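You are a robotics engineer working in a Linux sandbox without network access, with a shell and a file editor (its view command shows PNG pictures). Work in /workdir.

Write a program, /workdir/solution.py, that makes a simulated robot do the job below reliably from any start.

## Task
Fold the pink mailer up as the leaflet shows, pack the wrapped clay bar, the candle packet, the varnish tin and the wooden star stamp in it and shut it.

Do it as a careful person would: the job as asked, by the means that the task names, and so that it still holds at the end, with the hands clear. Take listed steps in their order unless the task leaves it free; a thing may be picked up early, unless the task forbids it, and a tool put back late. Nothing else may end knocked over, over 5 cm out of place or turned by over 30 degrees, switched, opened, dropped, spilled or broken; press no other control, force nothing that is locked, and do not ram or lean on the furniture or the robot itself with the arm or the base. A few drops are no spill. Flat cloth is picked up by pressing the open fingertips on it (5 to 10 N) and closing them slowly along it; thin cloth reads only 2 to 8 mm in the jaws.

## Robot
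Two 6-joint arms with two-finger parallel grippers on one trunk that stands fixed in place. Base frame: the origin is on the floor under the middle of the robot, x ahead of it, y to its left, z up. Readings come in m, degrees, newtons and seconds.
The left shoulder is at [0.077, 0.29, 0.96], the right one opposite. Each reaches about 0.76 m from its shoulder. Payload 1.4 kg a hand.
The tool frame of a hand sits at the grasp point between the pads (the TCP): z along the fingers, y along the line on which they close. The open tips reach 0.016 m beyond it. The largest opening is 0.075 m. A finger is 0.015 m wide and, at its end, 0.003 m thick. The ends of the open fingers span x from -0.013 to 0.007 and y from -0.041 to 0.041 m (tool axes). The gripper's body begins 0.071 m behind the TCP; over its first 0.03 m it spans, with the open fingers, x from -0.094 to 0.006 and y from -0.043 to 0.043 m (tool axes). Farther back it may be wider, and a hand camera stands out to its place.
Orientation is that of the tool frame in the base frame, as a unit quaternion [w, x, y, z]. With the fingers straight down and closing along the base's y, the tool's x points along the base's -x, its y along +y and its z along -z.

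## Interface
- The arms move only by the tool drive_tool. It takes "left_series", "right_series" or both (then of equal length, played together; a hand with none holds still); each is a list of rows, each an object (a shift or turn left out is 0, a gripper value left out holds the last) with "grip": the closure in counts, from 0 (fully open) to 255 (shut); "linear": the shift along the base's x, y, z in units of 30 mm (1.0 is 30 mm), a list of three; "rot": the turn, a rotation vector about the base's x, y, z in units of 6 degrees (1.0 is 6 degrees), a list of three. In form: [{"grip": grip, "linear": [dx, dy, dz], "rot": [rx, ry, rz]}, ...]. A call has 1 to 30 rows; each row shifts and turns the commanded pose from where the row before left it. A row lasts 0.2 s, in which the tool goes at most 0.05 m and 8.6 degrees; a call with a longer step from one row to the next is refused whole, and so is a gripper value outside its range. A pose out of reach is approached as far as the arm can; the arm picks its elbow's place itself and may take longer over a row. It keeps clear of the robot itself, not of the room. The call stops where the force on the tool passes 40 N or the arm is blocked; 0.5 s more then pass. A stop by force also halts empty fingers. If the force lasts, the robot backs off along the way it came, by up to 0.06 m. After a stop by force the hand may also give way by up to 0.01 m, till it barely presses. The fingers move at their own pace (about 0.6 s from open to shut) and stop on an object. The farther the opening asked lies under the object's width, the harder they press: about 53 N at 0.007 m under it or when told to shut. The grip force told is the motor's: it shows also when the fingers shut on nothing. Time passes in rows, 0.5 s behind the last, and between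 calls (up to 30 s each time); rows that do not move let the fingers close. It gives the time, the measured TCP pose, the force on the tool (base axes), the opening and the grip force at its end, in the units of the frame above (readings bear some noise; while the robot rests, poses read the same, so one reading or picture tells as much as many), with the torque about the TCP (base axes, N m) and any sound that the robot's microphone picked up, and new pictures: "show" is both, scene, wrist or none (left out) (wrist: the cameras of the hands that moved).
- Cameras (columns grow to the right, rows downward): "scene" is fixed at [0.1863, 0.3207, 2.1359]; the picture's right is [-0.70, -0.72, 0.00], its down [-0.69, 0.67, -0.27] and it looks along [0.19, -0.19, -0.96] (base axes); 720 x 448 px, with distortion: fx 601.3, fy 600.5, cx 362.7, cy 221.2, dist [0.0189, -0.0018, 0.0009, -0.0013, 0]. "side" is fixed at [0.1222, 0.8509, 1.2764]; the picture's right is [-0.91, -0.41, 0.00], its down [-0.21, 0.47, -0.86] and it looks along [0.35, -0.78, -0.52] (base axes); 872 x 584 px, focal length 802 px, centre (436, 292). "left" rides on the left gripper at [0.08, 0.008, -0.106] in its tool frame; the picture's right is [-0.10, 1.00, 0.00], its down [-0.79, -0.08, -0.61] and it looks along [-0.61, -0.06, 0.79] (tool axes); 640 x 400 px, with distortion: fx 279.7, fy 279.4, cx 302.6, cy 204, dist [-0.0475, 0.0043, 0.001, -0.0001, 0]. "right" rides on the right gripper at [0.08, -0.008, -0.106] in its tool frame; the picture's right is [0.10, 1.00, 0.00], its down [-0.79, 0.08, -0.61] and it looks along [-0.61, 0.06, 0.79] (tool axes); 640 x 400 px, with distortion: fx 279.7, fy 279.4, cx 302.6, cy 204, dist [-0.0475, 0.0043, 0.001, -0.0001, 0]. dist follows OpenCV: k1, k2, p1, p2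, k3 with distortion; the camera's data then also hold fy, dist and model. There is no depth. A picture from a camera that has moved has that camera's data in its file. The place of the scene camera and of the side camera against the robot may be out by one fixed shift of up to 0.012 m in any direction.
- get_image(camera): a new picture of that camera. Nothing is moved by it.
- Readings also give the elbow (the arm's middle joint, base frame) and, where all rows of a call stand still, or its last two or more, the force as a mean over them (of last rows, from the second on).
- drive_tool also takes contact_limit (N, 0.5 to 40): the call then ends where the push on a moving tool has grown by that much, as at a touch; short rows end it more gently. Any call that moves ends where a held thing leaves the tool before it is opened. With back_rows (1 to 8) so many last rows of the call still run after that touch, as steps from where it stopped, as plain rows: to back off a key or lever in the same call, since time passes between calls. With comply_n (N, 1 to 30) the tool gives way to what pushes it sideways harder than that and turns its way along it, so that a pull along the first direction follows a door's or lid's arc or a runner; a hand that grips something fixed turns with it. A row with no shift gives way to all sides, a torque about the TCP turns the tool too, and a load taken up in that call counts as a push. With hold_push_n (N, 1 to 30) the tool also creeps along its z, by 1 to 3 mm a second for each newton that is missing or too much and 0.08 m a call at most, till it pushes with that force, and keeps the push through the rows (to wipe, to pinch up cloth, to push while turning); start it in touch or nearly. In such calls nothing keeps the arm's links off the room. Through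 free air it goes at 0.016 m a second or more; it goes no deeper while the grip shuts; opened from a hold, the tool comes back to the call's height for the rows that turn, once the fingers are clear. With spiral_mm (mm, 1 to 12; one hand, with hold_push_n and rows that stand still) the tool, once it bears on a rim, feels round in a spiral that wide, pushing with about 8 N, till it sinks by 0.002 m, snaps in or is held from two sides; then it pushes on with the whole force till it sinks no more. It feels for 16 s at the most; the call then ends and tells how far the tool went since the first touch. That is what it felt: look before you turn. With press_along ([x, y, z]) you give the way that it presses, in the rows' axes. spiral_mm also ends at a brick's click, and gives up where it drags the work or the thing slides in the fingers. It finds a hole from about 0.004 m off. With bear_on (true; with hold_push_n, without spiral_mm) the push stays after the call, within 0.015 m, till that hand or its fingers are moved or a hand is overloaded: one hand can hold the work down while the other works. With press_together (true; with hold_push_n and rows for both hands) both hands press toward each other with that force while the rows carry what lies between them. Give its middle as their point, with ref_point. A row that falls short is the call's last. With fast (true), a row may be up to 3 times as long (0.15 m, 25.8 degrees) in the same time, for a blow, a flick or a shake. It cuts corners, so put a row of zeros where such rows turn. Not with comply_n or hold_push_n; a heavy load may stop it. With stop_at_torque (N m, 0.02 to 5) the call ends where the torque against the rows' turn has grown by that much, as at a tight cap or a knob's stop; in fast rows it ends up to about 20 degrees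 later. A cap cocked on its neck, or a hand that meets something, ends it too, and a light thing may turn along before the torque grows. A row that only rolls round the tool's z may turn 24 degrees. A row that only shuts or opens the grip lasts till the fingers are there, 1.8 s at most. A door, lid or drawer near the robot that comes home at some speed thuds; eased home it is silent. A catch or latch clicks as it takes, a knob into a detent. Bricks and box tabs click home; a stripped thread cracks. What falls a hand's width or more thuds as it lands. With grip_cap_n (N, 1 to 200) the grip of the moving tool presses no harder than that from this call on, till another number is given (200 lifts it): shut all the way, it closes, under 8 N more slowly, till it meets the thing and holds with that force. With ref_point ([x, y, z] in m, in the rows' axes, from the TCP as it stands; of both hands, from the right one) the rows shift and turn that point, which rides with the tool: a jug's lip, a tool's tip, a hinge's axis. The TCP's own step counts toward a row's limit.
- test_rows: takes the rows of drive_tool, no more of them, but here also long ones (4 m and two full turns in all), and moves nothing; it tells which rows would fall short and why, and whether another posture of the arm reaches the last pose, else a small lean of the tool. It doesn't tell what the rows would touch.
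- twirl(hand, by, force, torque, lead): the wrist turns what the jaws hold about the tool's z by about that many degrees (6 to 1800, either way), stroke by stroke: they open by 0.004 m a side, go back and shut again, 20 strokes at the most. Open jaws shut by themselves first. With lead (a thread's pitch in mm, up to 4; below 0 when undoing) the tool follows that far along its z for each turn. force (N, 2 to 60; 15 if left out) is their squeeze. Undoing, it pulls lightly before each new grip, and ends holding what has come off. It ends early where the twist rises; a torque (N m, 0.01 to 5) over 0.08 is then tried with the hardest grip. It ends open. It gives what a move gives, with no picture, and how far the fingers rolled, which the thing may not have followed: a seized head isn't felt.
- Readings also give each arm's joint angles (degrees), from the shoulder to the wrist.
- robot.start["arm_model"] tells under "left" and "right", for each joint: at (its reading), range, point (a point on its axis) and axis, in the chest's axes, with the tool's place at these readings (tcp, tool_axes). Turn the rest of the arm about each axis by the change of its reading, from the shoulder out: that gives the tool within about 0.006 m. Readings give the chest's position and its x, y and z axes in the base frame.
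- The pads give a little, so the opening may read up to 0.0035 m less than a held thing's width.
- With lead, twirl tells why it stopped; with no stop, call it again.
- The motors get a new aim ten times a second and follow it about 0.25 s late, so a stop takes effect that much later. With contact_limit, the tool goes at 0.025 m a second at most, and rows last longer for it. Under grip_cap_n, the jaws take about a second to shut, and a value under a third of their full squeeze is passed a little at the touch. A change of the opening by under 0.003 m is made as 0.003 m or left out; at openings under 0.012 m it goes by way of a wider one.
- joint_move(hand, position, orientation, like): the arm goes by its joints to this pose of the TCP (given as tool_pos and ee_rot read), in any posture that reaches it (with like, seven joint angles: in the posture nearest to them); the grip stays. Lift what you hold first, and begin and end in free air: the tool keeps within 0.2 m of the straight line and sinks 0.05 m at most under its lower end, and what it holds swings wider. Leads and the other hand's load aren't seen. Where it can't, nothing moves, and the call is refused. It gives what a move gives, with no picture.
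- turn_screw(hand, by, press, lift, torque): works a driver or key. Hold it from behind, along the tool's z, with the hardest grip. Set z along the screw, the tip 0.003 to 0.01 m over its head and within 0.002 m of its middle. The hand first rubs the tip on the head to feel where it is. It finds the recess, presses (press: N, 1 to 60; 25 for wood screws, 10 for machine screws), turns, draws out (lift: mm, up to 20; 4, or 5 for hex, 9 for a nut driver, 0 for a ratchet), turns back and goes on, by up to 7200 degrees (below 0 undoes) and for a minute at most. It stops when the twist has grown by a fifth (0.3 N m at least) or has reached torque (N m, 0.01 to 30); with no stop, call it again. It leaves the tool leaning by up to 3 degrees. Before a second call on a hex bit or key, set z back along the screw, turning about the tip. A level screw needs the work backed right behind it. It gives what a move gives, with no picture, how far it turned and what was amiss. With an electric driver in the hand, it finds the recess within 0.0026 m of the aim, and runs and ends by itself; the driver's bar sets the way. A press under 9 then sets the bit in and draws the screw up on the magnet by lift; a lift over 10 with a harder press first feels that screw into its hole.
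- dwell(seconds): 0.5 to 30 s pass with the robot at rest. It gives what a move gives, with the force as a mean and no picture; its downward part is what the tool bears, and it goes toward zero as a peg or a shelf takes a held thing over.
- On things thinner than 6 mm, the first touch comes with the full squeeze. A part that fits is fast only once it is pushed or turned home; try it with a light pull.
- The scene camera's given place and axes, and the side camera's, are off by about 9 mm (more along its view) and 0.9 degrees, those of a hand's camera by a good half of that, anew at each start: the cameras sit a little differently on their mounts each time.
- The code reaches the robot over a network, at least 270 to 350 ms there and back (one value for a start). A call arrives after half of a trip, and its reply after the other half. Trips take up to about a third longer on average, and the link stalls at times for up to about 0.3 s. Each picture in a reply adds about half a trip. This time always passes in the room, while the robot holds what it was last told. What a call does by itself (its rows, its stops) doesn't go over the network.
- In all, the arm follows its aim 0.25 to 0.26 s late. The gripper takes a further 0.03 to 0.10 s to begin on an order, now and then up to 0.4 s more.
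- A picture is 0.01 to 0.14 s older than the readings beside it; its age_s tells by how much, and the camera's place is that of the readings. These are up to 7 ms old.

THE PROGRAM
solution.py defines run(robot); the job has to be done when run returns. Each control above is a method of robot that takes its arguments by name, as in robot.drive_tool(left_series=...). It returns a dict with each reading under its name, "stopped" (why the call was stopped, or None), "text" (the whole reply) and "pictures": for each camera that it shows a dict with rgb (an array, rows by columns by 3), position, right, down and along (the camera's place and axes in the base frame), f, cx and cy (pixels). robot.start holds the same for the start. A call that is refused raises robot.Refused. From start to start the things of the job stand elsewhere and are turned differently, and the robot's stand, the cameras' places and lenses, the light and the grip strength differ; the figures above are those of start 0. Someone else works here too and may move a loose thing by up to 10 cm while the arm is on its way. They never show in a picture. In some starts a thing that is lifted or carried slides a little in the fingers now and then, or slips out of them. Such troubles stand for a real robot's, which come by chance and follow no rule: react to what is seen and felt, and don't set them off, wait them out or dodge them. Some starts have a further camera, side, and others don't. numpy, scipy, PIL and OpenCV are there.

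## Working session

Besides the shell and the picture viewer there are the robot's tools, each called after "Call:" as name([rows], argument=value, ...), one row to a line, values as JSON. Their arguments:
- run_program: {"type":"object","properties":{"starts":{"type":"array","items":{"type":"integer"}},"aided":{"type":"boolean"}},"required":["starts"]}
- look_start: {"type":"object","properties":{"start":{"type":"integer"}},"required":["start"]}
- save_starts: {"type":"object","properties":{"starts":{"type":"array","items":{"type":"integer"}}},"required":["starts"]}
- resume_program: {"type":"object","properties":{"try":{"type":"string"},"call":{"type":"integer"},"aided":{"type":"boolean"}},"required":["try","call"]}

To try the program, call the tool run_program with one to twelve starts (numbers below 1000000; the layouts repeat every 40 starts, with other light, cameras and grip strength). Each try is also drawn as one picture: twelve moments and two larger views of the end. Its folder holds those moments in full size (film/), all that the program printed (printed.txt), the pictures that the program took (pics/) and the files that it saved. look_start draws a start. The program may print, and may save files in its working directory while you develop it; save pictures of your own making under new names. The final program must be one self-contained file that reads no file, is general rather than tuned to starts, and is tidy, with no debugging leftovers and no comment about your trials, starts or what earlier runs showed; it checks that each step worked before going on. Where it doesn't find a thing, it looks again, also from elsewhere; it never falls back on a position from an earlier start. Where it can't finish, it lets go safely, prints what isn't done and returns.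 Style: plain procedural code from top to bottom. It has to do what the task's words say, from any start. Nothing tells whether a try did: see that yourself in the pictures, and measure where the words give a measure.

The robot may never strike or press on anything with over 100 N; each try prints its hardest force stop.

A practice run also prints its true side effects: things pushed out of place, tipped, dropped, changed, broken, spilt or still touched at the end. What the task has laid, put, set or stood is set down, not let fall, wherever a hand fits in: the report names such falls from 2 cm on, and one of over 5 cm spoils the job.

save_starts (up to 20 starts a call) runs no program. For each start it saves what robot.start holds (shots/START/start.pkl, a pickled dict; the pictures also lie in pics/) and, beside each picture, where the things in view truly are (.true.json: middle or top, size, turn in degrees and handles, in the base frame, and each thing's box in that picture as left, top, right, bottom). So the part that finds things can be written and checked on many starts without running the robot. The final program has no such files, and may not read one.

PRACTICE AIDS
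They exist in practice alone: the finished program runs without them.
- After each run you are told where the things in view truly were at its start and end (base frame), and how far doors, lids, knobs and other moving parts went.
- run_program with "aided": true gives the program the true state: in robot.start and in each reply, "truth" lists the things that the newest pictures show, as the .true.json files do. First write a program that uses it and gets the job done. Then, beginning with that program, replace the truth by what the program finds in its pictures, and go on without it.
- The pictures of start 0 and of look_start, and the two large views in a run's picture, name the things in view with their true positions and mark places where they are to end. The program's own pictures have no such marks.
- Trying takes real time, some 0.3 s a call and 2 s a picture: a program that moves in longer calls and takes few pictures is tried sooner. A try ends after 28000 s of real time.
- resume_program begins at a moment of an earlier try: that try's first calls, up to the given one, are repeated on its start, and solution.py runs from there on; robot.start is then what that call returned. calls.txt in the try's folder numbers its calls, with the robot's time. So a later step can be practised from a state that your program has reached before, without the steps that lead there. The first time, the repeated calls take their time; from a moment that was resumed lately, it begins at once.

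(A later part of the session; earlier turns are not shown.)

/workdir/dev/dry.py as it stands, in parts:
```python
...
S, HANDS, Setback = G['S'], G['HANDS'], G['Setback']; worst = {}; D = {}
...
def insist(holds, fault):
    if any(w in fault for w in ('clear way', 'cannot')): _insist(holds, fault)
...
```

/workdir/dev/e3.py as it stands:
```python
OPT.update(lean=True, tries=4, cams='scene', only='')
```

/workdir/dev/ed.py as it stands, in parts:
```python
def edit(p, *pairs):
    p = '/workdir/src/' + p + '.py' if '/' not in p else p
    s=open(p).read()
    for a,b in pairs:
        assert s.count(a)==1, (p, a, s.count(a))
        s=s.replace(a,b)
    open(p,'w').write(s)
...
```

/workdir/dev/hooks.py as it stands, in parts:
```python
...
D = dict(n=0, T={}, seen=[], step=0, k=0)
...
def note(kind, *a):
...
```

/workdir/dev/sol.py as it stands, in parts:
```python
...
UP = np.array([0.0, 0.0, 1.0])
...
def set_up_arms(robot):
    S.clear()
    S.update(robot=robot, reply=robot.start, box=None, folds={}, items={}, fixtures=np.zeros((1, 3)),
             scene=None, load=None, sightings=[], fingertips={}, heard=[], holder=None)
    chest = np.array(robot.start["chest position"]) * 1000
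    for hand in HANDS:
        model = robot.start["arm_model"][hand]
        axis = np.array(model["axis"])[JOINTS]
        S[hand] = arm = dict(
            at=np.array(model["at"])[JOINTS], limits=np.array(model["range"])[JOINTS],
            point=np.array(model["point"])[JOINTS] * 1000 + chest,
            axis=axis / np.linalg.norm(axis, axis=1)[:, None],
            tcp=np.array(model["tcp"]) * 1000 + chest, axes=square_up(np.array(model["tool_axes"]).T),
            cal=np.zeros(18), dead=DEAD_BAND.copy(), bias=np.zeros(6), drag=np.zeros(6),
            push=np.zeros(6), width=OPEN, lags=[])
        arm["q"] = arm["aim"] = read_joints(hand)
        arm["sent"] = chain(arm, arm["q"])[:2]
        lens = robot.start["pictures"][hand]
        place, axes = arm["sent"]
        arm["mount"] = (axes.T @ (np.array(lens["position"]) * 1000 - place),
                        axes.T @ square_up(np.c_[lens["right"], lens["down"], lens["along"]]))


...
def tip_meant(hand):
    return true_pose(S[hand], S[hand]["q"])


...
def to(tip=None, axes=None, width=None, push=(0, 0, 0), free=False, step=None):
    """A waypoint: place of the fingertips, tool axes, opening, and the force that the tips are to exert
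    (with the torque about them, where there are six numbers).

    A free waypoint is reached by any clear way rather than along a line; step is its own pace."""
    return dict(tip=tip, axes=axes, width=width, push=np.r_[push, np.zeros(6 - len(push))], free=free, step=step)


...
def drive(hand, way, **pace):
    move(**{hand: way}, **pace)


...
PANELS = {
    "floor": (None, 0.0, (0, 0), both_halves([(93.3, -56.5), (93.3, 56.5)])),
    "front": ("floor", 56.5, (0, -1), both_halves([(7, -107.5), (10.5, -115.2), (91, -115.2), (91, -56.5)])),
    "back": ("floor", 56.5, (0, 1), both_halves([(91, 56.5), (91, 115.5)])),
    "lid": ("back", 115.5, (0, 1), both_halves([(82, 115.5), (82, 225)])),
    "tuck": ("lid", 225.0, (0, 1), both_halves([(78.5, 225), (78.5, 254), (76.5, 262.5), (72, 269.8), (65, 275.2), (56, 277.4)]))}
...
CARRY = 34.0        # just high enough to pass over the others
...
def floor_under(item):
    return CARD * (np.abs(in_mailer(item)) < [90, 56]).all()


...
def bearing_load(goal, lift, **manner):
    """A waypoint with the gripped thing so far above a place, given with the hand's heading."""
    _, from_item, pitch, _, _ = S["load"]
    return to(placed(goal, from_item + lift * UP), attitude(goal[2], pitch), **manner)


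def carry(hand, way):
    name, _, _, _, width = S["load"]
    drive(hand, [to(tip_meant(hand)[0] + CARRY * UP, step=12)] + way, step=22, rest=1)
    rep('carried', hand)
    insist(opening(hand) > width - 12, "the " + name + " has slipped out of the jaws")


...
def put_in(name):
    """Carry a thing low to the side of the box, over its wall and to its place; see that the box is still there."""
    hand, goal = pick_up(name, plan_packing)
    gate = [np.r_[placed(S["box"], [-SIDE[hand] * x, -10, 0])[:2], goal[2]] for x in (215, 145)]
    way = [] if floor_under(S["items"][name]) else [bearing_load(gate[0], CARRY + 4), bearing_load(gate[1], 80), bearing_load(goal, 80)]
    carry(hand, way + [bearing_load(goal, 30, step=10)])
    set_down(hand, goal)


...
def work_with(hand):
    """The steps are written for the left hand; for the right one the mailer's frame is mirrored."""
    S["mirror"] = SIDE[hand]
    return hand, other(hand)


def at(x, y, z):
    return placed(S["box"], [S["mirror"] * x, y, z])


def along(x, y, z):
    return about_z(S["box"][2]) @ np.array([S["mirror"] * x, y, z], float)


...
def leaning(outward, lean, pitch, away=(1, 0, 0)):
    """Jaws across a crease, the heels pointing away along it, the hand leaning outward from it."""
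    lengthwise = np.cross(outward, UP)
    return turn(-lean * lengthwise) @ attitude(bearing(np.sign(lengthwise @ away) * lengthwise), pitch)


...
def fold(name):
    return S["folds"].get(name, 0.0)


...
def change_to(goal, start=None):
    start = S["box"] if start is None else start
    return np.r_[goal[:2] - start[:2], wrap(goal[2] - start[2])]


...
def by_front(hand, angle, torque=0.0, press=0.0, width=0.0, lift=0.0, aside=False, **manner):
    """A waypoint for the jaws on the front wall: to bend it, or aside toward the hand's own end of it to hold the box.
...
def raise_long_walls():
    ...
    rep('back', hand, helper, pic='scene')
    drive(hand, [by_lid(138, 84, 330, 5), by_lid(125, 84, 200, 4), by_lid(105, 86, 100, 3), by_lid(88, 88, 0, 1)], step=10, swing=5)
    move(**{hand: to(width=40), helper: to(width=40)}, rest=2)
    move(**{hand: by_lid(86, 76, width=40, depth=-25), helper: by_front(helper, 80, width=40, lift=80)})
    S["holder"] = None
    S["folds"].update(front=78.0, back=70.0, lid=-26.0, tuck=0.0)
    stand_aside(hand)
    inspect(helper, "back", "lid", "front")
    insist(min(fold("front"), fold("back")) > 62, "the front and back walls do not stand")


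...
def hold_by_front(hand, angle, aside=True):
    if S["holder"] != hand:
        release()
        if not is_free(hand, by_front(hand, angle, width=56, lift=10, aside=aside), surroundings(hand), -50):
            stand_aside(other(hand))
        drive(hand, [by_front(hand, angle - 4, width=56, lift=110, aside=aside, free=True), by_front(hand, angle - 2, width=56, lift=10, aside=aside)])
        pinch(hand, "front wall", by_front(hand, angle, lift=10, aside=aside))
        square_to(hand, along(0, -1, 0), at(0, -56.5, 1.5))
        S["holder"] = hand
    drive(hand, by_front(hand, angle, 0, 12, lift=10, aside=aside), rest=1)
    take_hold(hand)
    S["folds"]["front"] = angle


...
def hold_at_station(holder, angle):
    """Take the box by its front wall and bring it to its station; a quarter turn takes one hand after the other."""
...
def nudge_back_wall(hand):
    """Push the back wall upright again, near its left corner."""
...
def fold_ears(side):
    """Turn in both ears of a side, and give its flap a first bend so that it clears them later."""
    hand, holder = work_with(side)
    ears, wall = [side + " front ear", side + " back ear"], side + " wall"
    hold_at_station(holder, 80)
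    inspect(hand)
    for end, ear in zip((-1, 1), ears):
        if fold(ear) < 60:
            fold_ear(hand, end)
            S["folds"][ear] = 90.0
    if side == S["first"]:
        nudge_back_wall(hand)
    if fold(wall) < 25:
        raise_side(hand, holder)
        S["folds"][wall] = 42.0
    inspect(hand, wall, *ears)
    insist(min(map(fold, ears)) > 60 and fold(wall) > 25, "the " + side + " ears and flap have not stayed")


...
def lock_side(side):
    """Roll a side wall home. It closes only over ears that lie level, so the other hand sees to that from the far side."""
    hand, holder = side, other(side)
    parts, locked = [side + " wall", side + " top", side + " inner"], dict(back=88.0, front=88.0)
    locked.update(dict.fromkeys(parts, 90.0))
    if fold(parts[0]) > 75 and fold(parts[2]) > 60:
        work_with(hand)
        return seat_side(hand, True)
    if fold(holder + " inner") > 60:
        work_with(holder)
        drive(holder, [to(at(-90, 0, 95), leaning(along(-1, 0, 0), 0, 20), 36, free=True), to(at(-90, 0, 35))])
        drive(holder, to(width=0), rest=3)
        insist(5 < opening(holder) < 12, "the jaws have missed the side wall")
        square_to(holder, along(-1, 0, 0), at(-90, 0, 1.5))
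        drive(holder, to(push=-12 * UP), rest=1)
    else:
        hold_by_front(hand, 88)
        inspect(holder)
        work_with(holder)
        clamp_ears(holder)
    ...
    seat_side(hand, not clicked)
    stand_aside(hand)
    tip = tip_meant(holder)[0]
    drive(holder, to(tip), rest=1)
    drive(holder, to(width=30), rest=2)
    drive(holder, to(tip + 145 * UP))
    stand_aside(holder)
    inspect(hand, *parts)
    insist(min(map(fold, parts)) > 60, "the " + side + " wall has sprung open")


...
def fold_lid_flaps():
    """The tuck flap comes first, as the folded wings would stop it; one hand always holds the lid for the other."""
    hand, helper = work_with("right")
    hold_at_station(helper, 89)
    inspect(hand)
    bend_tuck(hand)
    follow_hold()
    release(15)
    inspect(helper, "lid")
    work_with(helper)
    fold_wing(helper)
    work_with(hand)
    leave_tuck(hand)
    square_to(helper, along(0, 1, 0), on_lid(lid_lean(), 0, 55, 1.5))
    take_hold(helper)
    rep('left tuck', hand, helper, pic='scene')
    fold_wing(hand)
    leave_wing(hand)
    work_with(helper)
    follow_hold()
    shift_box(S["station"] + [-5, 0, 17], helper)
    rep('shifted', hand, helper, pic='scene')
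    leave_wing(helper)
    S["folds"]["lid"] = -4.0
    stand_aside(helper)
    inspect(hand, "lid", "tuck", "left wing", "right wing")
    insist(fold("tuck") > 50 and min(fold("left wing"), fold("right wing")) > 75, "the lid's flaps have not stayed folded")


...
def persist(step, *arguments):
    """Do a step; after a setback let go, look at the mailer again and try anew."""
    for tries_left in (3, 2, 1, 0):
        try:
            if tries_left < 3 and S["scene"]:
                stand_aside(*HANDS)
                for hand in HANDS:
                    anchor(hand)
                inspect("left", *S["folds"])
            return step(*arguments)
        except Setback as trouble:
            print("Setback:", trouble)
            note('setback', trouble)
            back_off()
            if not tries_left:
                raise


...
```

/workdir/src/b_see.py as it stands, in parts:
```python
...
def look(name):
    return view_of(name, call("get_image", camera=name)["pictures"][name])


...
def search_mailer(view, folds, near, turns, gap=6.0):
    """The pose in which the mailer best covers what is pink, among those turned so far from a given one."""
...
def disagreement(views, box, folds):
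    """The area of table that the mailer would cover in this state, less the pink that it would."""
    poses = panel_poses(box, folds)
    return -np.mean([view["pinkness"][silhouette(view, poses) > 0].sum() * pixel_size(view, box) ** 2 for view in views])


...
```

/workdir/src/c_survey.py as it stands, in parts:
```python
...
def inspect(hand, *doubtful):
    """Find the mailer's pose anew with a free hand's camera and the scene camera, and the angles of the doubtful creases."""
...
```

```bash
cd /workdir && cat dev/hooks.py && cat dev/o.sh dev/build.py && cat tmp/v1.py && cat src/b_things.py
```

```text
# ======================= DEV
import sys, os, pickle, time, glob, traceback
np.set_printoptions(precision=1, suppress=True, linewidth=220)
SHORT={'left wall top':'LT','left inner wall':'LI','left outer wall':'LO','left front ear':'LFE','left back ear':'LBE','front wall':'F','back wall':'B','left lid wing':'LW','right front ear':'RFE','lid':'LID','tuck flap':'TK','right lid wing':'RW','right back ear':'RBE','right outer wall':'RO','right wall top':'RT','right inner wall':'RI'}
FOLD={'front wall':'front','back wall':'back','lid':'lid','tuck flap':'tuck'}
for s_ in HANDS: FOLD.update({f'{s_} front ear':f'{s_} front ear',f'{s_} back ear':f'{s_} back ear',f'{s_} outer wall':f'{s_} wall',f'{s_} wall top':f'{s_} top',f'{s_} inner wall':f'{s_} inner',f'{s_} lid wing':f'{s_} wing'})
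ABBR={v: SHORT[k] for k, v in FOLD.items()}
TRUE_NAME={'clay bar':'wrapped clay bar','candle packet':'candle packet','varnish tin':'varnish tin','star stamp':'wooden star stamp'}
D = dict(n=0, T={}, seen=[], step=0, k=0)
OPT = dict(lean=False, stop=99, pics=True, tries=None, cams='scene', only='')
_call = call
def call(name, **arguments):
    try: reply = _call(name, **arguments)
    except Setback: print('   ! refused', name); raise
    D['n'] += 1
    if reply.get('pictures') and reply.get('truth'):
        D['seen'] = [t['name'] for t in reply['truth']]
        for t in reply['truth']: D['T'][t['name']] = dict(t, n=D['n'])
    ex = [l for l in reply['text'].split('\n') if l and not l.startswith(('left_','right_','clock','chest','left joints','right joints', 'stops so far'))]
    if name != 'get_image' and ex: print('   !', D['n'], name, ' '.join(ex)[:260])
    return reply
def slim(view):
    return {k: view[k] for k in ('name', 'lens', 'focus', 'centre', 'pose', 'q') if k in view}
def packed_view(view):
    return dict(slim(view), png=cv2.imencode('.png', view['rgb'].astype(np.uint8)[:, :, ::-1], [cv2.IMWRITE_PNG_COMPRESSION, 1])[1], hid=cv2.imencode('.png', view['hidden'])[1])
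def state():
    keep = {k: v for k, v in S.items() if k not in ('robot', 'reply')}
    keep['sightings'] = [(slim(v), m, b) for v, m, b in S['sightings']]
    keep['fingertips'] = {h: (slim(v), p) for h, (v, p) in S['fingertips'].items()}
    return keep
def checkpoint(name):
    call('dwell', seconds=0.5)
    pickle.dump((state(), D), open(f'ck_{name}_{S["reply"]["clock"]:.1f}.pkl', 'wb'))
    print(f'== {name} call {D["n"]} clock {S["reply"]["clock"]:.0f} cpu {time.process_time():.0f}')
def restore(robot):
    start = os.getcwd().split('_')[-1]
    f = sorted(glob.glob(f'/workdir/runs/*_{start}/ck_*_{robot.start["clock"]:.1f}.pkl'))[-1]
    keep, d = pickle.load(open(f, 'rb'))
    S.clear(); S.update(keep); D.update(d); S.update(robot=robot, reply=robot.start)
    print('restored', f)
def gauged(t):
    p = np.array([t['centre'][0]*1000, t['centre'][1]*1000, t['yaw']])
    if 'gauge' not in D: return p
    b0, t0 = D['gauge']; da = wrap(b0[2] - t0[2])
    return np.r_[b0[:2] + about_z(da)[:2, :2] @ (p[:2] - t0[:2]), wrap(p[2] + da)]
def tbox():
    return gauged(D['T']['pink mailer'])
def tfolds(age=1):
    return {v: D['T']['pink mailer '+k]['now'] for k, v in FOLD.items() if D['T'].get('pink mailer '+k, {}).get('n', -9) >= D['n'] - age}
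def angles():
    if 'pink mailer' not in D['T']: return ''
    m = D['T']['pink mailer']; e = change_to(S['box'], tbox()); e[:2] = e[:2] @ about_z(S['box'][2])[:2, :2]
    return f"dM{e.round().astype(int)} t{m['tilt']:.0f} " + ' '.join(f"{ABBR[n]}={v:.0f}" for n, v in tfolds(len(OPT['cams'].split()) - 1).items() if abs(v) > 2.5 and (not OPT['only'] or ABBR[n] in OPT['only'].split()))
def local(p, box=None):
    box = S['box'] if box is None else box
    return (np.asarray(p) - [box[0], box[1], TABLE]) @ about_z(box[2])
def felt(h):
    arm = S[h]; q = read_joints(h); place, axes, points, lines = chain(arm, q)
    J = np.cross(lines, place + axes @ TIP - points) / 1000
    tau = np.radians(arm['aim'] - q - arm['bias']) * STIFFNESS
    w = 1 / (np.radians(arm['dead']) * STIFFNESS)
    return np.linalg.lstsq(J * w[:, None], tau * w, rcond=None)[0]
def rep(tag, *hands, pic=None):
    pic = pic if OPT['pics'] and D['T'] else None
    if pic:
        for c in OPT['cams'].split(): call('get_image', camera=c)
    o = f"[{D['n']}] {tag}"
    for h in hands:
        t, a = tip_now(h); m, b = tip_meant(h); Q = about_z(S['box'][2])
        o += f" |{h[0]} {local(t).round().astype(int)} e{((t-m)@Q).round().astype(int)} F{(felt(h)@Q).round().astype(int)} w{S['reply'][h+'_width']*1000:.1f}"
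    print(o, '|', angles() if pic else '')
def dump(kind, **what):
    D['k'] += 1
    pickle.dump(what, open(f'v_{D["k"]:03d}_{kind}.pkl', 'wb'))
    return D['k']
_find_item = find_item
def find_item(view, name, near, within, floor=0.0):
    D_last['item'] = (view, name, np.array(near), within, floor)
    return _find_item(view, name, near, within, floor)
D_last = {}
def note(kind, *a):
    aided = 'pink mailer' in D['T']
    if kind == 'survey':
        if aided:
            D.pop('gauge', None); t = tbox(); D['gauge'] = (S['box'].copy(), t)
        rim = rims(panel_poses((0, 0, 0), {}), [0, 0, 1e5])[0] - TABLE * UP
        res = [f"{v['name'][0]}{len(m[0])}:{np.sqrt(np.mean(misses(v, placed(b, rim), m, camera_pose(S[v['name']], v['q'])) ** 2)):.1f}" for v, m, b in S['sightings']]
        print('survey', S['box'], 'true', t if aided else '', ' '.join(res), 'tips', list(S['fingertips']))
    if kind == 'inspect':
        views, doubtful, seen = a
        truth = (tbox(), tfolds()) if aided else None
        k = dump('inspect', views=[packed_view(v) for v in views], box=S['box'], folds=S['folds'], doubtful=doubtful, seen=seen, truth=truth, items=S['items'], step=D['step'])
        o, bad = f"[{D['n']}] inspect v{k} ", seen is None
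        if seen is None: o += 'NONE '
        elif aided:
            e = change_to(seen[0], truth[0]); off = {ABBR[n]: round(v - truth[1].get(n, v)) for n, v in seen[1].items()}
            o += f"err{e} " + ' '.join(f'{n}{v:+d}' for n, v in off.items() if abs(v) > 5)
            bad = np.abs(e / [4, 4, 2.5]).max() > 1 or max(map(abs, off.values()), default=0) > 20
        else: o += f'{seen[0]} ' + ' '.join(f'{ABBR[n]}={v:.0f}' for n, v in seen[1].items())
        if aided: o += f' || {truth[0]} ' + ' '.join(f'{ABBR[n]}={v:.0f}' for n, v in truth[1].items() if abs(v) > 2.5)
        if aided and bad and OPT['lean']:
            seen = truth[0], {n: truth[1].get(n, fold(n)) for n in [*S['folds'], *doubtful]}; o += ' SUBST'
        print(o)
        return seen
    if kind == 'item':
        name, hand, item = a
        truth = gauged(D['T'][TRUE_NAME[name]]) if TRUE_NAME[name] in D['T'] else None
        k = dump('item', view=packed_view(D_last['item'][0]), args=D_last['item'][1:], item=item, truth=truth)
        o = f"[{D['n']}] item v{k} {name} {hand} {item}"
        if item is not None and truth is not None:
            sym = {'varnish tin': 1e-6, 'star stamp': 90}.get(name, 180)
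            o += f' err{np.r_[item[:2] - truth[:2], (item[2] - truth[2] + sym / 2) % sym - sym / 2]}'
        elif truth is not None:
            o += f' true{truth}'
            if OPT['lean']: item = truth; o += ' SUBST'
        print(o)
        return item
    if kind == 'packed':
        name = a[0]; t = D['T'].get(TRUE_NAME[name])
        print(f"[{D['n']}] packed {name} {in_mailer(S['items'][name])} {wrap(S['items'][name][2] - S['box'][2]):.0f}", f"true {local(np.r_[gauged(t)[:2], t['centre'][2] * 1000], tbox())} {wrap(gauged(t)[2] - tbox()[2]):.0f}" if t else '')
    if kind == 'setback':
        print('   at', '>'.join(f'{f.name}:{f.lineno}' for f in traceback.extract_tb(a[0].__traceback__)[1:] if f.name not in ('insist', 'drive', 'send', 'move')))
        rep('setback', *HANDS, pic='scene') if S['box'] is not None else None
        D['setbacks'] = D.get('setbacks', 0) + 1
        if OPT['tries'] is not None and D['setbacks'] > OPT['tries']: raise SystemExit
_persist = persist
def persist(step, *arguments):
    D_last['i'] = i = D_last.get('i', -1) + 1
    if i < D['step']: return
    if i >= OPT['stop']: checkpoint(f'{i:02d}'); raise SystemExit
    if i > D['step'] or not i:
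        D['step'] = i
        if i: checkpoint(f'{i:02d}')
    print('##', i, step.__name__, *arguments)
    _persist(step, *arguments)
    if step.__name__ == 'get_ready': print('edge', S['edge'], 'leaflet', S['leaflet'], 'B', S['sideways'], 'A', S['station'], {n[:3]: v.round() for n, v in S['items'].items()})
_run, _set_up = run, set_up_arms
def run(robot):
    global set_up_arms
    sys.stdout = open('out.txt', 'w', buffering=1)
    for t in robot.start.get('truth') or []: D['T'][t['name']] = t
    if robot.start['clock'] > 0.3: set_up_arms = restore
    try: _run(robot)
    except SystemExit: print('stopped early'); return
    except Exception: print(traceback.format_exc()); return
    rep('END', pic='scene'); print('clock', S['reply']['clock'], 'cpu', time.process_time())
#!/bin/bash
# o.sh RUN START|x [from-step] [to-step]
[ $2 = x ] && L=$(ls -d /workdir/runs/$1_start*) || L=/workdir/runs/$1_start$2
for d in $L; do echo "=== ${d##*/}"; awk -v a=${3:-0} -v b=${4:-99} '/^## /{s=$2} (s>=a && s<=b) || /^(Trace|  File|[A-Za-z]*Error)/' $d/out.txt | grep -v "^== " | grep -E "${G:-.}" | grep -vE "${X:-^$}" | head -${N:-400} | sed -E 's/ +/ /g; s/\[ /[/g; s/; the commanded pose.*//; s/\(the readings.*//; s/\. /  /g; s/\.\]/]/g; s/ +/ /g; s/ t0 / /' | cut -c1-${W:-200}; done
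import sys,glob
src=''.join(open(f).read() for f in sorted(glob.glob('/workdir/src/*.py')))
open('/workdir/dev/sol.py','w').write(src)
if len(sys.argv)>1:
    src+=open('/workdir/dev/hooks.py').read()+open(sys.argv[1]).read()
open('/workdir/solution.py','w').write(src)
import sys, os; sys.path.insert(0,'/workdir/tmp')
from ck import *
import time
AB={'front':'F','back':'B','lid':'LID','tuck':'TK'}
for s_ in HANDS: AB.update({f'{s_} front ear':s_[0].upper()+'FE',f'{s_} back ear':s_[0].upper()+'BE',f'{s_} wall':s_[0].upper()+'O',f'{s_} top':s_[0].upper()+'T',f'{s_} inner':s_[0].upper()+'I',f'{s_} wing':s_[0].upper()+'W'})
def unpack(v):
    v = dict(v, rgb=cv2.imdecode(v['png'], 1)[:, :, ::-1].astype(np.float32), hidden=cv2.imdecode(v['hid'], 0))
    return with_colours(v)
def dumps(pattern, steps):
    for f in sorted(glob.glob(f'/workdir/runs/{pattern}/v_*_inspect.pkl')):
        d = pickle.load(open(f, 'rb'))
        if d['step'] in steps: d['name'] = f.split('/')[-2][4:] + ' ' + f.split('_')[-2]; yield d
def show(d, seen, names=None):
    if not seen: print(d['name'], d['step'], 'NONE'); return
    e = change_to(seen[0], d['truth'][0]); e[:2] = e[:2] @ about_z(seen[0][2])[:2, :2]
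    print(d['name'], d['step'], e, ' '.join(f"{AB[n]}={seen[1][n]:.0f}/{d['truth'][1].get(n, np.nan):.0f}" for n in names or d['doubtful'] if n in seen[1]))
if __name__ == '__main__':
    for d in dumps('083_*', [6]):
        if set(d['doubtful']) != {'back', 'lid', 'front'}: continue
        S.update(box=d['box'], folds=dict(front=78.0, back=70.0, lid=-26.0, tuck=0.0))
        show(d, recognise([unpack(v) for v in d['views']], d['doubtful'], range(-30, 35, 5)))
    for d in dumps('083_*', [16, 17]):
        f = dict(d['folds']); f.update({n: 90.0 for n in f if n not in ('lid', 'tuck', 'left wing', 'right wing')})
        S.update(box=d['box'], folds=f)
        show(d, recognise([unpack(v) for v in d['views']], d['doubtful'], range(-30, 35, 5)), ['lid', 'tuck', 'left wing', 'right wing'])


# ---------------------------------------------------------------- the table and what is on it

GRID = 5.0


def chart(views, test):
    """The share of the pictures in which each place on the table passes a test."""
    votes = sum(from_above(view, np.dstack([test(view), np.ones_like(view["hidden"])]) * (view["hidden"] == 0)[..., None], GRID, 0)[0]
                for view in views)
    return votes[..., 0] / np.maximum(votes[..., 1], 0.5), votes[..., 1] > 0.5


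def cells(points):
    """Column and row in a chart."""
    return np.round((np.asarray(points)[..., 1::-1] + [800, 50]) / GRID).astype(np.int32)


def places(mask):
    return np.argwhere(mask) * GRID - [50, 800]


def footprint(box, margin, folds=None):
    mask = draw(panel_poses(box, folds or {}), (int(1050 / GRID), int(1600 / GRID)), cells)
    return cv2.distanceTransform(1 - mask, cv2.DIST_L2, 5) * GRID <= margin


def find_table(views, box):
    """Note the table's near edge, and how much bare table there is about each place."""
    share, seen = chart(views, is_table)
    blank = footprint(box, 12)
    middle = slice(*cells([[0, box[1] - 450], [0, box[1] + 450]])[:, 0].clip(0))
    counted = (seen & ~blank)[:, middle]
    rows = (share[:, middle] * counted).sum(1) / np.maximum(counted.sum(1), 20)
    near = max(range(*cells([[130, 0], [placed(box, [0, 55, 0])[0] - 40, 0]])[:, 1]), key=lambda i: rows[i:i + 10].mean() ** 3 - rows[i - 4:i].mean() ** 3)
    S["edge"] = near * GRID - 50
    bare = cv2.medianBlur(((share > 0.45) | blank).astype(np.uint8), 5)
    for item in S["items"].values():
        cv2.circle(bare, cells(item).tolist(), int(60 / GRID), 1, -1)
    bare[:near] = 0
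    S["bare"] = cv2.distanceTransform(bare, cv2.DIST_L2, 5) * GRID


def find_leaflet(view, box):
    """Note where the leaflet stands, by the lowest of its pink drawings; False where they are not seen."""
    pink = (chart([view], is_pink)[0] > 0.6) & ~footprint(box, 12)
    points = places(cv2.morphologyEx(pink.astype(np.uint8), cv2.MORPH_OPEN, np.ones((3, 3))))
    points = points[(points[:, 0] > box[0] + 100) & (np.abs(points[:, 1] - box[1]) < 500)]
    if len(points) < 150:
        return False
    cream = np.log(view["grey"]) - 2 * view["tint"][..., 1]
    lines, feet = np.mgrid[-4:5:8, -180:181:10, 0:1].reshape(3, 2, -1).transpose(1, 2, 0), []
    for angle in range(-20, 21):
        depth, across = (points @ about_z(angle)[:2, :2]).T
        across = across[depth < depth.min() + 70]
        feet += [(*about_z(angle)[:2, :2] @ [depth.min() - gap, (across.min() + across.max()) / 2], angle) for gap in range(6, 36, 4)]
    S["leaflet"] = np.array(max(feet, key=lambda foot: np.diff(sample(cream, project(view, placed(foot, lines))), axis=0).clip(-0.3, 0.3).sum()))
    S["fixtures"] = placed(S["leaflet"], [(0.45 * way, y, 0.89 * way) for way in range(0, 321, 20) for y in range(-220, 221, 20)])
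    return True


COMPASS = np.array([about_z(angle)[:2, 0] for angle in range(0, 360, 15)])


def on_level(view, pixel, height):
    """The point at a height over the table that a pixel shows."""
    ideal = cv2.undistortPoints(np.array([[(pixel - view["centre"]) / view["focus"]]], float), np.eye(3), view["lens"])[0, 0]
    place, sight = view["pose"][0], view["pose"][1] @ np.r_[ideal, 1]
    return place + sight * (TABLE + height - place[2]) / min(sight[2], -1e-3)


def hulls_of(mask):
    joined = cv2.morphologyEx(mask.astype(np.uint8), cv2.MORPH_CLOSE, np.ones((5, 5)))
    hulls = [cv2.convexHull(contour)[:, 0] for contour in cv2.findContours(joined, cv2.RETR_EXTERNAL, cv2.CHAIN_APPROX_SIMPLE)[0]]
    return [hull for hull in hulls if cv2.contourArea(hull) > 50]


def find_item(view, name, near, within, floor=0.0):
    """The pose of a thing that the picture shows whole, no further than that from a place; or None."""
    tint, labelled = np.array(ITEMS[name][4]), ITEMS[name][5]
    strength = view["tint"] @ tint * (view["grey"] > 22)
    strength *= strength > 0.85 * np.linalg.norm(view["tint"], axis=2)
    patches = [(hull, coloured) for coloured in (strength > 0.12, strength > 0.24) for hull in hulls_of(coloured)]
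    shape, best = np.vstack([flat(item_outline(name)) + (floor + z) * UP for z in ITEMS[name][2:4]]), (np.inf, None)
    for hull, coloured in patches:
        middle = on_level(view, (hull.min(0) + hull.max(0)) / 2, floor + 12)
        if np.linalg.norm(middle[:2] - near[:2]) > within or middle[0] < 120:
            continue
        expected = cv2.contourArea(cv2.convexHull(project(view, placed([*middle[:2], 0], shape)).astype(np.float32)))
        filled = coloured[cv2.fillConvexPoly(np.zeros_like(view["hidden"]), hull, 1) > 0].mean()
        if not 0.5 < cv2.contourArea(hull) / expected < 1.8 or (filled > 0.9 if labelled else filled < 0.7):
            continue
        spans = (hull @ COMPASS.T).max(0) + 0.3
        pixel = np.linalg.norm(middle - view["pose"][0]) / view["focus"][0]

        def errors(x):
            return np.r_[(project(view, placed(x, shape)) @ COMPASS.T).max(0) + x[3] - spans, 2 * x[3], 0.003 * x[2]]
        start = min(([*middle[:2], angle, 0] for angle in range(-90, 90, 15)), key=lambda x: np.square(errors(x)).sum())
        x = fit(errors, start, 4, 1.0, 2)[0]
        misfit = np.sqrt(np.mean(errors(x) ** 2)) / (0.7 + 1.0 / pixel)
        if misfit < 1:
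            best = min(best, (misfit + np.linalg.norm(x[:2] - near[:2]) / 500, x[:3]), key=lambda found: found[0])
    return best[1]
```

```bash
cd /workdir && G="inspect|^##" W=170 dev/o.sh 083 2 6 17 | cut -c1-190; G="inspect|^##" W=170 dev/o.sh 083 8 6 17 | cut -c1-190
```

```text
=== 083_start2
## 6 raise_long_walls
[136] inspect v10 err[-0.5 -0.5 -0 ] || [445.2 -56.8 -5.3] F=77 B=71 LID=-25 LFE=-4 RFE=-4
## 7 fold_ears right
[157] inspect v11 err[2.9 -1.8 -0.2] || [425.4 -0.7 -90.3] F=80 B=64 LFE=-4 RFE=-4
[178] inspect v12 err[-0.6 -1.1 -0 ] RO-42 || [428.4 2.3 -90.3] F=80 B=52 LFE=-5 RFE=92 RBE=86 RO=85 SUBST
## 8 fold_ears left
[188] inspect v13 err[-1.7 2.5 -0.2] RBE+6 RO+40 || [427.4 2.3 -90.3] F=80 B=54 LFE=-5 RFE=92 RBE=80 RO=41 SUBST
[213] inspect v14 err[-0.9 0.2 -0.3] LO-42 || [429.4 -1.7 -90.3] F=81 B=67 LFE=92 LBE=87 LO=85 RFE=92 RBE=80 RO=39 SUBST
## 9 lock_side right
[217] inspect v15 err[-1.3 0.2 -0.4] || [429.4 -1.7 -90.3] F=88 B=67 LFE=92 RFE=92 RBE=80 RO=39
[234] inspect v16 err[-1.4 -0.1 -0.2] LO+55 || [429.4 -1.7 -90.3] F=88 B=76 LFE=90 LBE=90 LO=32 SUBST
[282] inspect v17 err[-1.1 1.2 0.4] F+13 LBE+9 || [429.5 11.3 -93.3] F=77 B=71 LID=-28 LFE=92 LBE=81 LO=32 RI=69
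[288] inspect v18 err[-0.3 1.2 0.6] F-8 RBE-6 RO+27 || [428.5 8.3 -93.3] F=89 B=67 LFE=92 RFE=90 RBE=74 RO=39 RT=36 RI=70 SUBST
[301] inspect v19 err[-0.6 -2.3 0.5] || [429.5 8.3 -93.3] F=89 B=79 LFE=90 LBE=90 LO=31 RT=36 RI=69
[344] inspect v20 err[-1.5 1.4 0.2] LBE+10 || [429.5 20.3 -93.3] F=77 B=71 LID=-29 LFE=90 LBE=81 LO=31 RI=71
[350] inspect v21 err[-0.5 1.3 0.5] F-8 RBE-14 RO+27 || [429.5 16.3 -93.3] F=88 B=68 LFE=90 RFE=89 RBE=70 RO=39 RT=36 RI=73 SUBST
[366] inspect v22 err[0.1 -2 0.6] || [429.5 16.3 -93.3] F=89 B=84 LFE=88 LBE=88 LO=31 RT=36 RI=72
[409] inspect v23 err[-0.9 0 0.4] LBE+10 || [431.6 29.3 -92.3] F=77 B=71 LID=-29 LFE=89 LBE=81 LO=31 RI=71
[415] inspect v24 err[0.3 1.7 -0.1] F-8 RBE-15 RO+27 || [431.5 22.3 -91.3] F=88 B=68 LFE=89 RFE=89 RBE=70 RO=40 RT=36 RI=72 SUBST
[431] inspect v25 err[0.2 -1.6 -0.1] || [431.5 22.3 -91.3] F=89 B=83 LFE=89 LBE=89 LO=31 RT=36 RI=71
=== 083_start8
## 6 raise_long_walls
[131] inspect v9 err[0.3 0.1 0 ] || [431.1 -59.5 -3.3] F=77 B=71 LID=-26
## 7 fold_ears right
[152] inspect v10 err[0.6 0.4 0 ] || [424.3 0.4 -90.3] F=81 B=65
[173] inspect v11 err[0.3 -0.6 -0.4] RO-43 || [426.3 2.5 -89.3] F=80 B=52 RFE=94 RBE=88 RO=88 SUBST
## 8 fold_ears left
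[186] inspect v12 err[1.8 2.5 -0.4] RBE+7 RO+39 || [424.4 -6.6 -90.3] F=80 B=56 RFE=92 RBE=82 RO=43 SUBST
[211] inspect v13 err[-1.3 1 -0 ] LO-44 || [427.4 -2.5 -90.3] F=80 B=68 LFE=93 LBE=92 LO=91 RFE=92 RBE=82 RO=42 SUBST
## 9 lock_side right
[215] inspect v14 err[0.3 0.9 -0.4] || [426.4 -2.5 -89.3] F=87 B=68 LFE=93 RFE=92 RBE=82 RO=42
[229] inspect v15 err[-0.4 0 0 ] LO+48 || [426.4 -2.5 -89.3] F=88 B=83 LFE=88 LBE=89 LO=35 SUBST
[274] inspect v16 err[0.7 1.1 0.4] F-9 LBE+6 || [424.2 8.4 -89.3] F=91 B=88 LID=-29 LFE=90 LBE=82 LO=35
[280] inspect v17 err[1.5 1.8 -0.4] F-8 RBE-7 RO+29 || [423.2 9.4 -88.3] F=90 B=88 RFE=90 RBE=90 RO=90 RT=80 RI=99 SUBST
[297] inspect v18 err[0.7 -0.3 0 ] || [423.2 9.4 -88.3] F=88 B=91 LID=-28 LFE=90 LBE=90 LO=34 RT=80
[343] inspect v19 err[1.1 0.9 0.2] || [425.1 17.4 -87.3] F=88 B=91 LID=-28 LFE=92 LBE=86 LO=33
[349] inspect v20 err[1.5 1.6 -0.5] RFE-7 RBE-6 RO+30 || [425.1 17.4 -86.3] F=89 B=91 LFE=92 RFE=90 RBE=90 RO=90 RT=80 RI=100 SUBST
[366] inspect v21 err[1.2 -0 -0.2] F-6 || [425.1 17.4 -86.3] F=89 B=91 LID=-28 LFE=91 LBE=91 LO=34 RT=80
[412] inspect v22 err[0.6 0.7 -0.7] F-9 || [422 25.4 -87.3] F=89 B=91 LID=-29 LFE=92 LBE=86 LO=33
[418] inspect v23 err[1.1 1.9 -0.2] F-6 RFE-7 RBE-7 RO+29 || [421.1 23.4 -87.3] F=89 B=91 LFE=92 RFE=90 RBE=90 RO=90 RT=79 RI=100 SUBST
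[435] inspect v24 err[0.2 0.2 0.1] || [421.1 23.4 -87.3] F=88 B=91 LFE=91 LBE=90 LO=34 RT=79
```

```bash
cd /workdir && cat dev/ed.py && python3 - <<'EOF'
import sys; sys.path.insert(0,'dev')
from ed import *
edit('d_fold',
('''    insist(min(fold("front"), fold("back")) > 62, "the front and back walls do not stand")
''','''    insist(min(fold("front"), fold("back")) > 60, "the front and back walls do not stand")
    S["folds"].update(back=65.0, lid=-27.0)
'''),
('''            S["folds"][ear] = 90.0
    if side == S["first"]:
        nudge_back_wall(hand)
''','''            S["folds"].update({ear: 90.0, "back": 54.0} if end > 0 else {ear: 90.0})
    if side == S["first"]:
        nudge_back_wall(hand)
        S["folds"]["back"] = 67.0
'''),
('''    parts, locked = [side + " wall", side + " top", side + " inner"], dict(back=88.0, front=88.0)
    locked.update(dict.fromkeys(parts, 90.0))
    if fold(parts[0]) > 75 and fold(parts[2]) > 60:
        work_with(hand)
''','''    parts = [side + " wall", side + " top", side + " inner"]
    locked = dict.fromkeys([*parts, side + " front ear", side + " back ear", "front", "back"], 90.0)
    if fold(parts[0]) > 75 and fold(parts[2]) > 60:
        work_with(hand)
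        S["folds"].update(locked)
'''),
('''    insist(min(map(fold, parts)) > 60, "the " + side + " wall has sprung open")''',
'''    insist(min(map(fold, parts)) > 60, "the " + side + " wall has sprung open")
    S["folds"].update(locked)'''),
('''        drive(hand, [by_front(hand, angle - 4, width=56, lift=110, aside=aside, free=True), by_front(hand, angle - 2, width=56, lift=10, aside=aside)])
''','''        drive(hand, by_front(hand, angle - 4, width=56, lift=110, aside=aside, free=True))
        check_unmoved()
        drive(hand, by_front(hand, angle - 2, width=56, lift=10, aside=aside))
'''),
('''        drive(holder, [to(at(-90, 0, 95), leaning(along(-1, 0, 0), 0, 20), 36, free=True), to(at(-90, 0, 35))])
''','''        drive(holder, to(at(-90, 0, 95), leaning(along(-1, 0, 0), 0, 20), 36, free=True))
        check_unmoved()
        drive(holder, to(at(-90, 0, 35)))
'''),
)
edit('e_lid',
('''    hold_at_station(helper, 89)
    inspect(hand)
''','''    hold_at_station(helper, 89)
    inspect(hand, "lid", "tuck")
'''))
edit('f_run',
('''inspect("left", *S["folds"])''','''inspect("left", *list(PANELS)[1:])'''))
edit('c_things',
('''    way = [] if floor_under(S["items"][name]) else [bearing_load(gate[0], CARRY + 4), bearing_load(gate[1], 80), bearing_load(goal, 80)]
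    carry(hand, way + [bearing_load(goal, 30, step=10)])
''','''    if floor_under(S["items"][name]):
        carry(hand, [bearing_load(goal, 30, step=10)])
    else:
        carry(hand, [bearing_load(gate[0], CARRY + 4)])
        check_unmoved()
        carry(hand, [bearing_load(gate[1], 80), bearing_load(goal, 80), bearing_load(goal, 30, step=10)], 0)
'''),
('''def carry(hand, way):
    name, _, _, _, width = S["load"]
    drive(hand, [to(tip_meant(hand)[0] + CARRY * UP, step=12)] + way, step=22, rest=1)''',
'''def carry(hand, way, lift=CARRY):
    name, _, _, _, width = S["load"]
    drive(hand, [to(tip_meant(hand)[0] + lift * UP, step=12)] + way, step=22, rest=1)'''))
open('src/c_survey.py','a').write('''

def check_unmoved():
    views, folds = [look("scene")], S["folds"]
    best = search_mailer(views[0], folds, S["box"], range(-30, 35, 10))
    note('unmoved', disagreement(views, S["box"], folds) - disagreement(views, best, folds), best)
    insist(disagreement(views, S["box"], folds) < disagreement(views, best, folds) + 3000, "the mailer has been moved")
''')
s=open('dev/hooks.py').read()
s=s.replace("""    if kind == 'packed':""","""    if kind == 'unmoved': print(f"[{D['n']}] unmoved {a[0]:.0f} {change_to(a[1])}")
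    if kind == 'packed':""")
open('dev/hooks.py','w').write(s)
open('dev/e3.py','w').write("OPT.update(lean=False, tries=4, cams='scene', only='')\n")
EOF
tail -5 src/c_survey.py; sed -n 1,60p dev/dry.py
```

```text
def edit(p, *pairs):
    p = '/workdir/src/' + p + '.py' if '/' not in p else p
    s=open(p).read()
    for a,b in pairs:
        assert s.count(a)==1, (p, a, s.count(a))
        s=s.replace(a,b)
    open(p,'w').write(s)
def between(p, a, b, new):
    p = '/workdir/src/' + p + '.py' if '/' not in p else p
    s=open(p).read(); i=s.index(a); j=s.index(b, i) if b else len(s)
    open(p,'w').write(s[:i]+new+s[j:])
def check_unmoved():
    views, folds = [look("scene")], S["folds"]
    best = search_mailer(views[0], folds, S["box"], range(-30, 35, 10))
    note('unmoved', disagreement(views, S["box"], folds) - disagreement(views, best, folds), best)
    insist(disagreement(views, S["box"], folds) < disagreement(views, best, folds) + 3000, "the mailer has been moved")
"""dry run of the whole job on the layouts: perfect robot, true vision; reports setbacks, joint room and gaps"""
import sys, pickle, os, numpy as np, traceback, time, glob, json
os.environ.update(OMP_NUM_THREADS='1', OPENBLAS_NUM_THREADS='1')
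G = {'__name__': 'x'}; exec(compile(open('/workdir/dev/sol.py').read(), 'sol.py', 'exec'), G)
np.set_printoptions(precision=1, suppress=True, linewidth=220)
S, HANDS, Setback = G['S'], G['HANDS'], G['Setback']; worst = {}; D = {}
TN={'clay bar':'wrapped clay bar','candle packet':'candle packet','varnish tin':'varnish tin','star stamp':'wooden star stamp'}
def truth(s):
    T={}
    for f in glob.glob(f'/workdir/shots/{s}/pics/*.true.json'):
        d=json.load(open(f)); d=d if isinstance(d,list) else d.get('things',d)
        for t in d: T[t['name']]=t
    return T
def pose(t): return np.array([t['centre'][0]*1000,t['centre'][1]*1000,t['yaw']])
def mark(k, v, tag=''):
    if v < worst.get(k, (1e9,))[0]: worst[k] = (round(float(v), 1), tag)
def where(n=3):
    return '>'.join([f'{f.name}:{f.lineno}' for f in traceback.extract_stack() if f.filename == 'sol.py' and f.name not in ('move', 'drive', 'send', 'run', 'persist')][-n:])
def local(p): return (np.asarray(p) - [*S['box'][:2], 740]) @ G['about_z'](S['box'][2])
def send(aims, show=None, **options):
    tag = where(2); qs = {h: S[h].get('dry', S[h]['aim']) for h in HANDS}; ws = {h: S[h]['width'] for h in HANDS}
    fix = G['cKDTree'](S['fixtures'])
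    items = [n for n in S['items'] if n not in D.get('in', []) and not any(f in where(9) for f in ('park', 'put_in'))]
    its = G['cKDTree'](np.vstack([G['placed'](S['items'][n], G['SPECKLES'][n]) for n in items] + [np.zeros((1, 3))]))
    for k, poses in enumerate(zip(*aims.values())):
        for h, (p, a, w) in zip(aims, poses):
            qs[h] = G['solve'](S[h], p, a, qs[h])[0]; ws[h] = w; S[h]['dry'] = qs[h]; S[h]['sent'] = (p, a)
            room = np.minimum(qs[h] - S[h]['limits'][:, 0], S[h]['limits'][:, 1] - qs[h])
            if room.min() < 3: mark(f'room {tag}', room.min(), f'{h} J{room.argmin()+1}')
        if k % 2: continue
        b = {h: G['balls'](S[h], qs[h], ws[h]) for h in HANDS}
        g = G['cdist'](b['left'][:, :3], b['right'][:, :3]) - b['left'][:, 3:] - b['right'][:, 3]; i = np.unravel_index(g.argmin(), g.shape)
        if g.min() < 8: mark(f'arms {tag}', g.min(), str(tuple(map(int, i))))
        for h in aims:
            low = b[h][6:][b[h][6:, 2] - b[h][6:, 3] < 925]
            if len(low) and (low[:, 0] - low[:, 3]).min() < 182: mark(f'body {tag}', (low[:, 0] - low[:, 3]).min() - 170, h)
            d = (fix.query(b[h][4:, :3], distance_upper_bound=100)[0] - b[h][4:, 3]).min()
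            if d < 12: mark(f'leaflet {tag}', d, h)
            d = (its.query(b[h][4:, :3], distance_upper_bound=100)[0] - b[h][4:, 3]).min()
            if d < 6: mark(f'items {tag}', d, h)
    D['rows'] += len(next(iter(aims.values()))) + 5
    for h in aims:
        t = G['balls'](S[h], S[h]['q'], S[h]['width'])[:-22]
        if (t[:, 2] - t[:, 3]).min() < 742: mark(f'table {tag}', (t[:, 2] - t[:, 3]).min() - 740, h)
_route = G['find_route']
def find_route(hand, goal, width):
    t = time.time(); r = _route(hand, goal, width)
    if r[1] > 8: mark(f'route {where(4)[:-22]}', -r[1], f'{hand} {time.time() - t:.0f}s')
    return r
_insist = G['insist']
def insist(holds, fault):
    if any(w in fault for w in ('clear way', 'cannot')): _insist(holds, fault)
def survey():
    for hand in HANDS:
        n = 0
        for stance in G['SURVEY']:
            way = G['viewpoint'](hand, G['placed'](S['box'], [0, 40, 0]), *stance)
            if way is not None: n += 1; G['drive'](hand, way)
        if n < 6: mark(f'survey {hand} {where(1)}', n)
        G['stand_aside'](hand)
```

```bash
cd /workdir && python3 - <<'EOF'
import sys; sys.path.insert(0,'dev')
from ed import *
edit('f_run', ('''inspect("left", *list(PANELS)[1:])''','''inspect("left", *[name for name in PANELS if name not in S["fast"]])'''))
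edit('a_core', ('heard=[], holder=None)', 'heard=[], holder=None, fast={"floor"})'))
edit('d_fold', ('''has sprung open")
    S["folds"].update(locked)''','''has sprung open")
    S["folds"].update(locked)
    S["fast"].update(locked)'''))
EOF
sed -n 60,126p dev/dry.py
```

```text
        G['stand_aside'](hand)
    S['scene'] = D['view']['pose']
    return [D['view']]
def inspect(hand, *doubtful):
    if not any(True for _ in G['overviews'](hand, G['placed'](S['box'], [0, 30, 40]))): raise Setback('no overview')
def glance(hand, way): G['drive'](hand, way); return True
def look_for(name, views=None):
    if name not in S['items']:
        S['items'][name] = pose(D['T'][TN[name]]) if TN[name] in D['T'] else S['box'] + [0, 400 * (1 if name[0] == 'c' else -1), 0]
def find_blank(): S['box'] = pose(D['T']['pink mailer']); G['find_leaflet'](D['view'], S['box'])
def persist(step, *a):
    t = time.time(); r = D['rows']
    try: step(*a)
    except Setback as e:
        D['fail'] = f'{step.__name__}{a}: {e} ' + '>'.join(f'{f.name}:{f.lineno}' for f in traceback.extract_tb(e.__traceback__)[2:] if f.name not in ('move', 'drive', 'insist', '_insist', 'leg_length', '<genexpr>', '<listcomp>')); raise
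    if VERBOSE: print('  ', step.__name__, a, D['rows'] - r, f'{time.time() - t:.1f}s', S['box'])
    if step.__name__ == 'pack': D.setdefault('in', []).append(a[0])
    if step.__name__ == STOP: raise SystemExit
def counted(name):
    f = G[name]
    def g(*a): D[name] = D.get(name, 0) + 1; return f(*a)
    G[name] = g
_chart = G['chart']
def chart(views, test):
    share, seen = _chart(views, test)
    if test is G['is_table']:
        fill = np.zeros(seen.shape, bool); fill[(D['edge'] + 50) // 5:170, (800 - 540) // 5:(800 + 490) // 5] = True
        share = np.where(fill & (~seen | (G['cv2'].dilate((~seen).astype(np.uint8), np.ones((15, 15))) > 0)), 1, share)
    return share, seen
_table = G['find_table']
def find_table(views, box):
    G['chart'] = _chart; _table(views, box); D['edge'] = int(S['edge']); G['chart'] = chart; _table(views, box); S['edge'] = D['edge']; G['chart'] = _chart
G['find_table'] = find_table
counted('park'); counted('slide_blank')
nothing = lambda *a, **k: None
G.update(send=send, rep=nothing, note=lambda k, *a: a[-1], learn_friction=nothing, anchor=nothing, call=lambda *a, **k: S['reply'], find_route=find_route, insist=insist, survey=survey, inspect=inspect,
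         glance=glance, look_for=look_for, find_blank=find_blank, persist=persist, look=nothing, fixed_views=lambda: [D['view']], find_item=lambda view, name, near, *a: S['items'][name], print=nothing)
_set_up, _read = G['set_up_arms'], G['read_joints']
def set_up_arms(robot):
    G['read_joints'] = _read; _set_up(robot)
    v = G['view_of']('scene', robot.start['pictures']['scene'])
    r = G['fit_camera'](v, pose(D['T']['pink mailer']), (24,16,10,6,3,3), np.array([1,1,1,12,12,12.]))
    if r: v['pose'] = r[0]
    D['view'] = v; G['read_joints'] = lambda h: S[h]['q'].copy()
G.update(set_up_arms=set_up_arms, opening=lambda h: 30.0, squeeze=lambda h: 30.0 if S[h]['width'] == 0 and 'clamp' in where(9) else 10.0)
_home = G['squeeze_home']; G['squeeze_home'] = lambda h: _home(h) or True
_joints_for = G['joints_for']
def joints_for(arm, tip, axes, near=None):
    q, room = _joints_for(arm, tip, axes, near)
    names = [f.name for f in traceback.extract_stack()[-3:]]
    if room < 7 and ('plan_leg' in names or names[1] == 'travel'):
        r = np.minimum(q - arm['limits'][:, 0], arm['limits'][:, 1] - q); r[2] -= 4
        at = '>'.join([f'{f.name}:{f.lineno}' for f in traceback.extract_stack() if f.filename == 'sol.py' and f.name not in ('move', 'drive', 'send', 'run', 'persist', 'plan_leg', 'leg_length', '<genexpr>', '<listcomp>', 'travel')][-2:])
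        mark('REACH ' + at, room, f"{'left' if arm is S['left'] else 'right'} J{r.argmin() + 1} q={q.round()} tip={tip.round()}")
        if room > -60: room = 7
    return q, room
G['joints_for'] = joints_for
args = sys.argv[1:]; VERBOSE = '-v' in args; STOP = next((a[2:] for a in args if a.startswith('-s')), None)
for s in [int(a) for a in args if a[0] != '-']:
    class R: start = pickle.load(open(f'/workdir/shots/{s}/start.pkl', 'rb'))
    D.clear(); D.update(T=truth(s), rows=0); worst.clear(); t0 = time.time()
    try: G['run'](R)
    except SystemExit: pass
    print(s, 'box', pose(D['T']['pink mailer']).round(), 'edge', S['edge'], 'B', S.get('sideways'), 'A', S['station'][0].round() if 'station' in S else '', 'rows', D['rows'], 'parks', D.get('park', 0), 'slides', D.get('slide_blank', 0), f'{time.time()-t0:.0f}s')
    if 'fail' in D: print('   FAIL', D['fail'])
    for k, v in worst.items(): print('    ', k, *v)
    sys.stdout.flush()
```

```bash
cd /workdir && export OMP_NUM_THREADS=1 OPENBLAS_NUM_THREADS=1 && sed -i 's/G.update(send=send, rep=nothing,/G.update(check_unmoved=nothing, send=send, rep=nothing,/' dev/dry.py && python3 dev/build.py dev/e3.py && (python3 dev/dry.py 1 9 12 > tmp/d1.txt & python3 dev/dry.py 16 18 21 > tmp/d2.txt; wait; cat tmp/d1.txt tmp/d2.txt | cut -c1-170)
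```

```text
1 box [ 382.  -31. -111.] edge 200 B [432.8  65.  180. ] A 425.0 rows 4803 parks 3 slides 2 15s
     body pick_up:1216>travel:565 8.0 right
     body put_in:1305>pick_up:1230 8.7 right
9 box [398. -99.  -6.] edge 200 B [440. -65.   0.] A 425.0 rows 4705 parks 3 slides 1 16s
12 box [ 520. -119.  159.] edge 350 B [455.  65. 180.] A 435.0 rows 4823 parks 3 slides 2 16s
16 box [ 418. -123.  -82.] edge 305 B [440. -65.   0.] A 425.0 rows 4900 parks 3 slides 3 16s
18 box [ 329.  -93. -121.] edge 200 B [439.  65. 180.] A 425.0 rows 4714 parks 2 slides 2 17s
     body park:1290>carry:1251 9.3 left
     body lay_blank:2076>slide_blank:1452 3.9 left
21 box [429.  80. 106.] edge 170 B [384.8  65.  180. ] A 425.0 rows 4767 parks 2 slides 3 15s
     body park:1290>carry:1251 4.6 left
     body park:1291>set_down:1259 4.4 left
     body park:1291>set_down:1261 4.0 left
     body park:1291>set_down:1262 3.8 left
     body park:1291>set_down:1264 11.4 left
     body lay_blank:2076>slide_blank:1452 9.6 right
     body put_in:1305>pick_up:1230 11.2 left
     body put_in:1305>pick_up:1231 12.0 left
```

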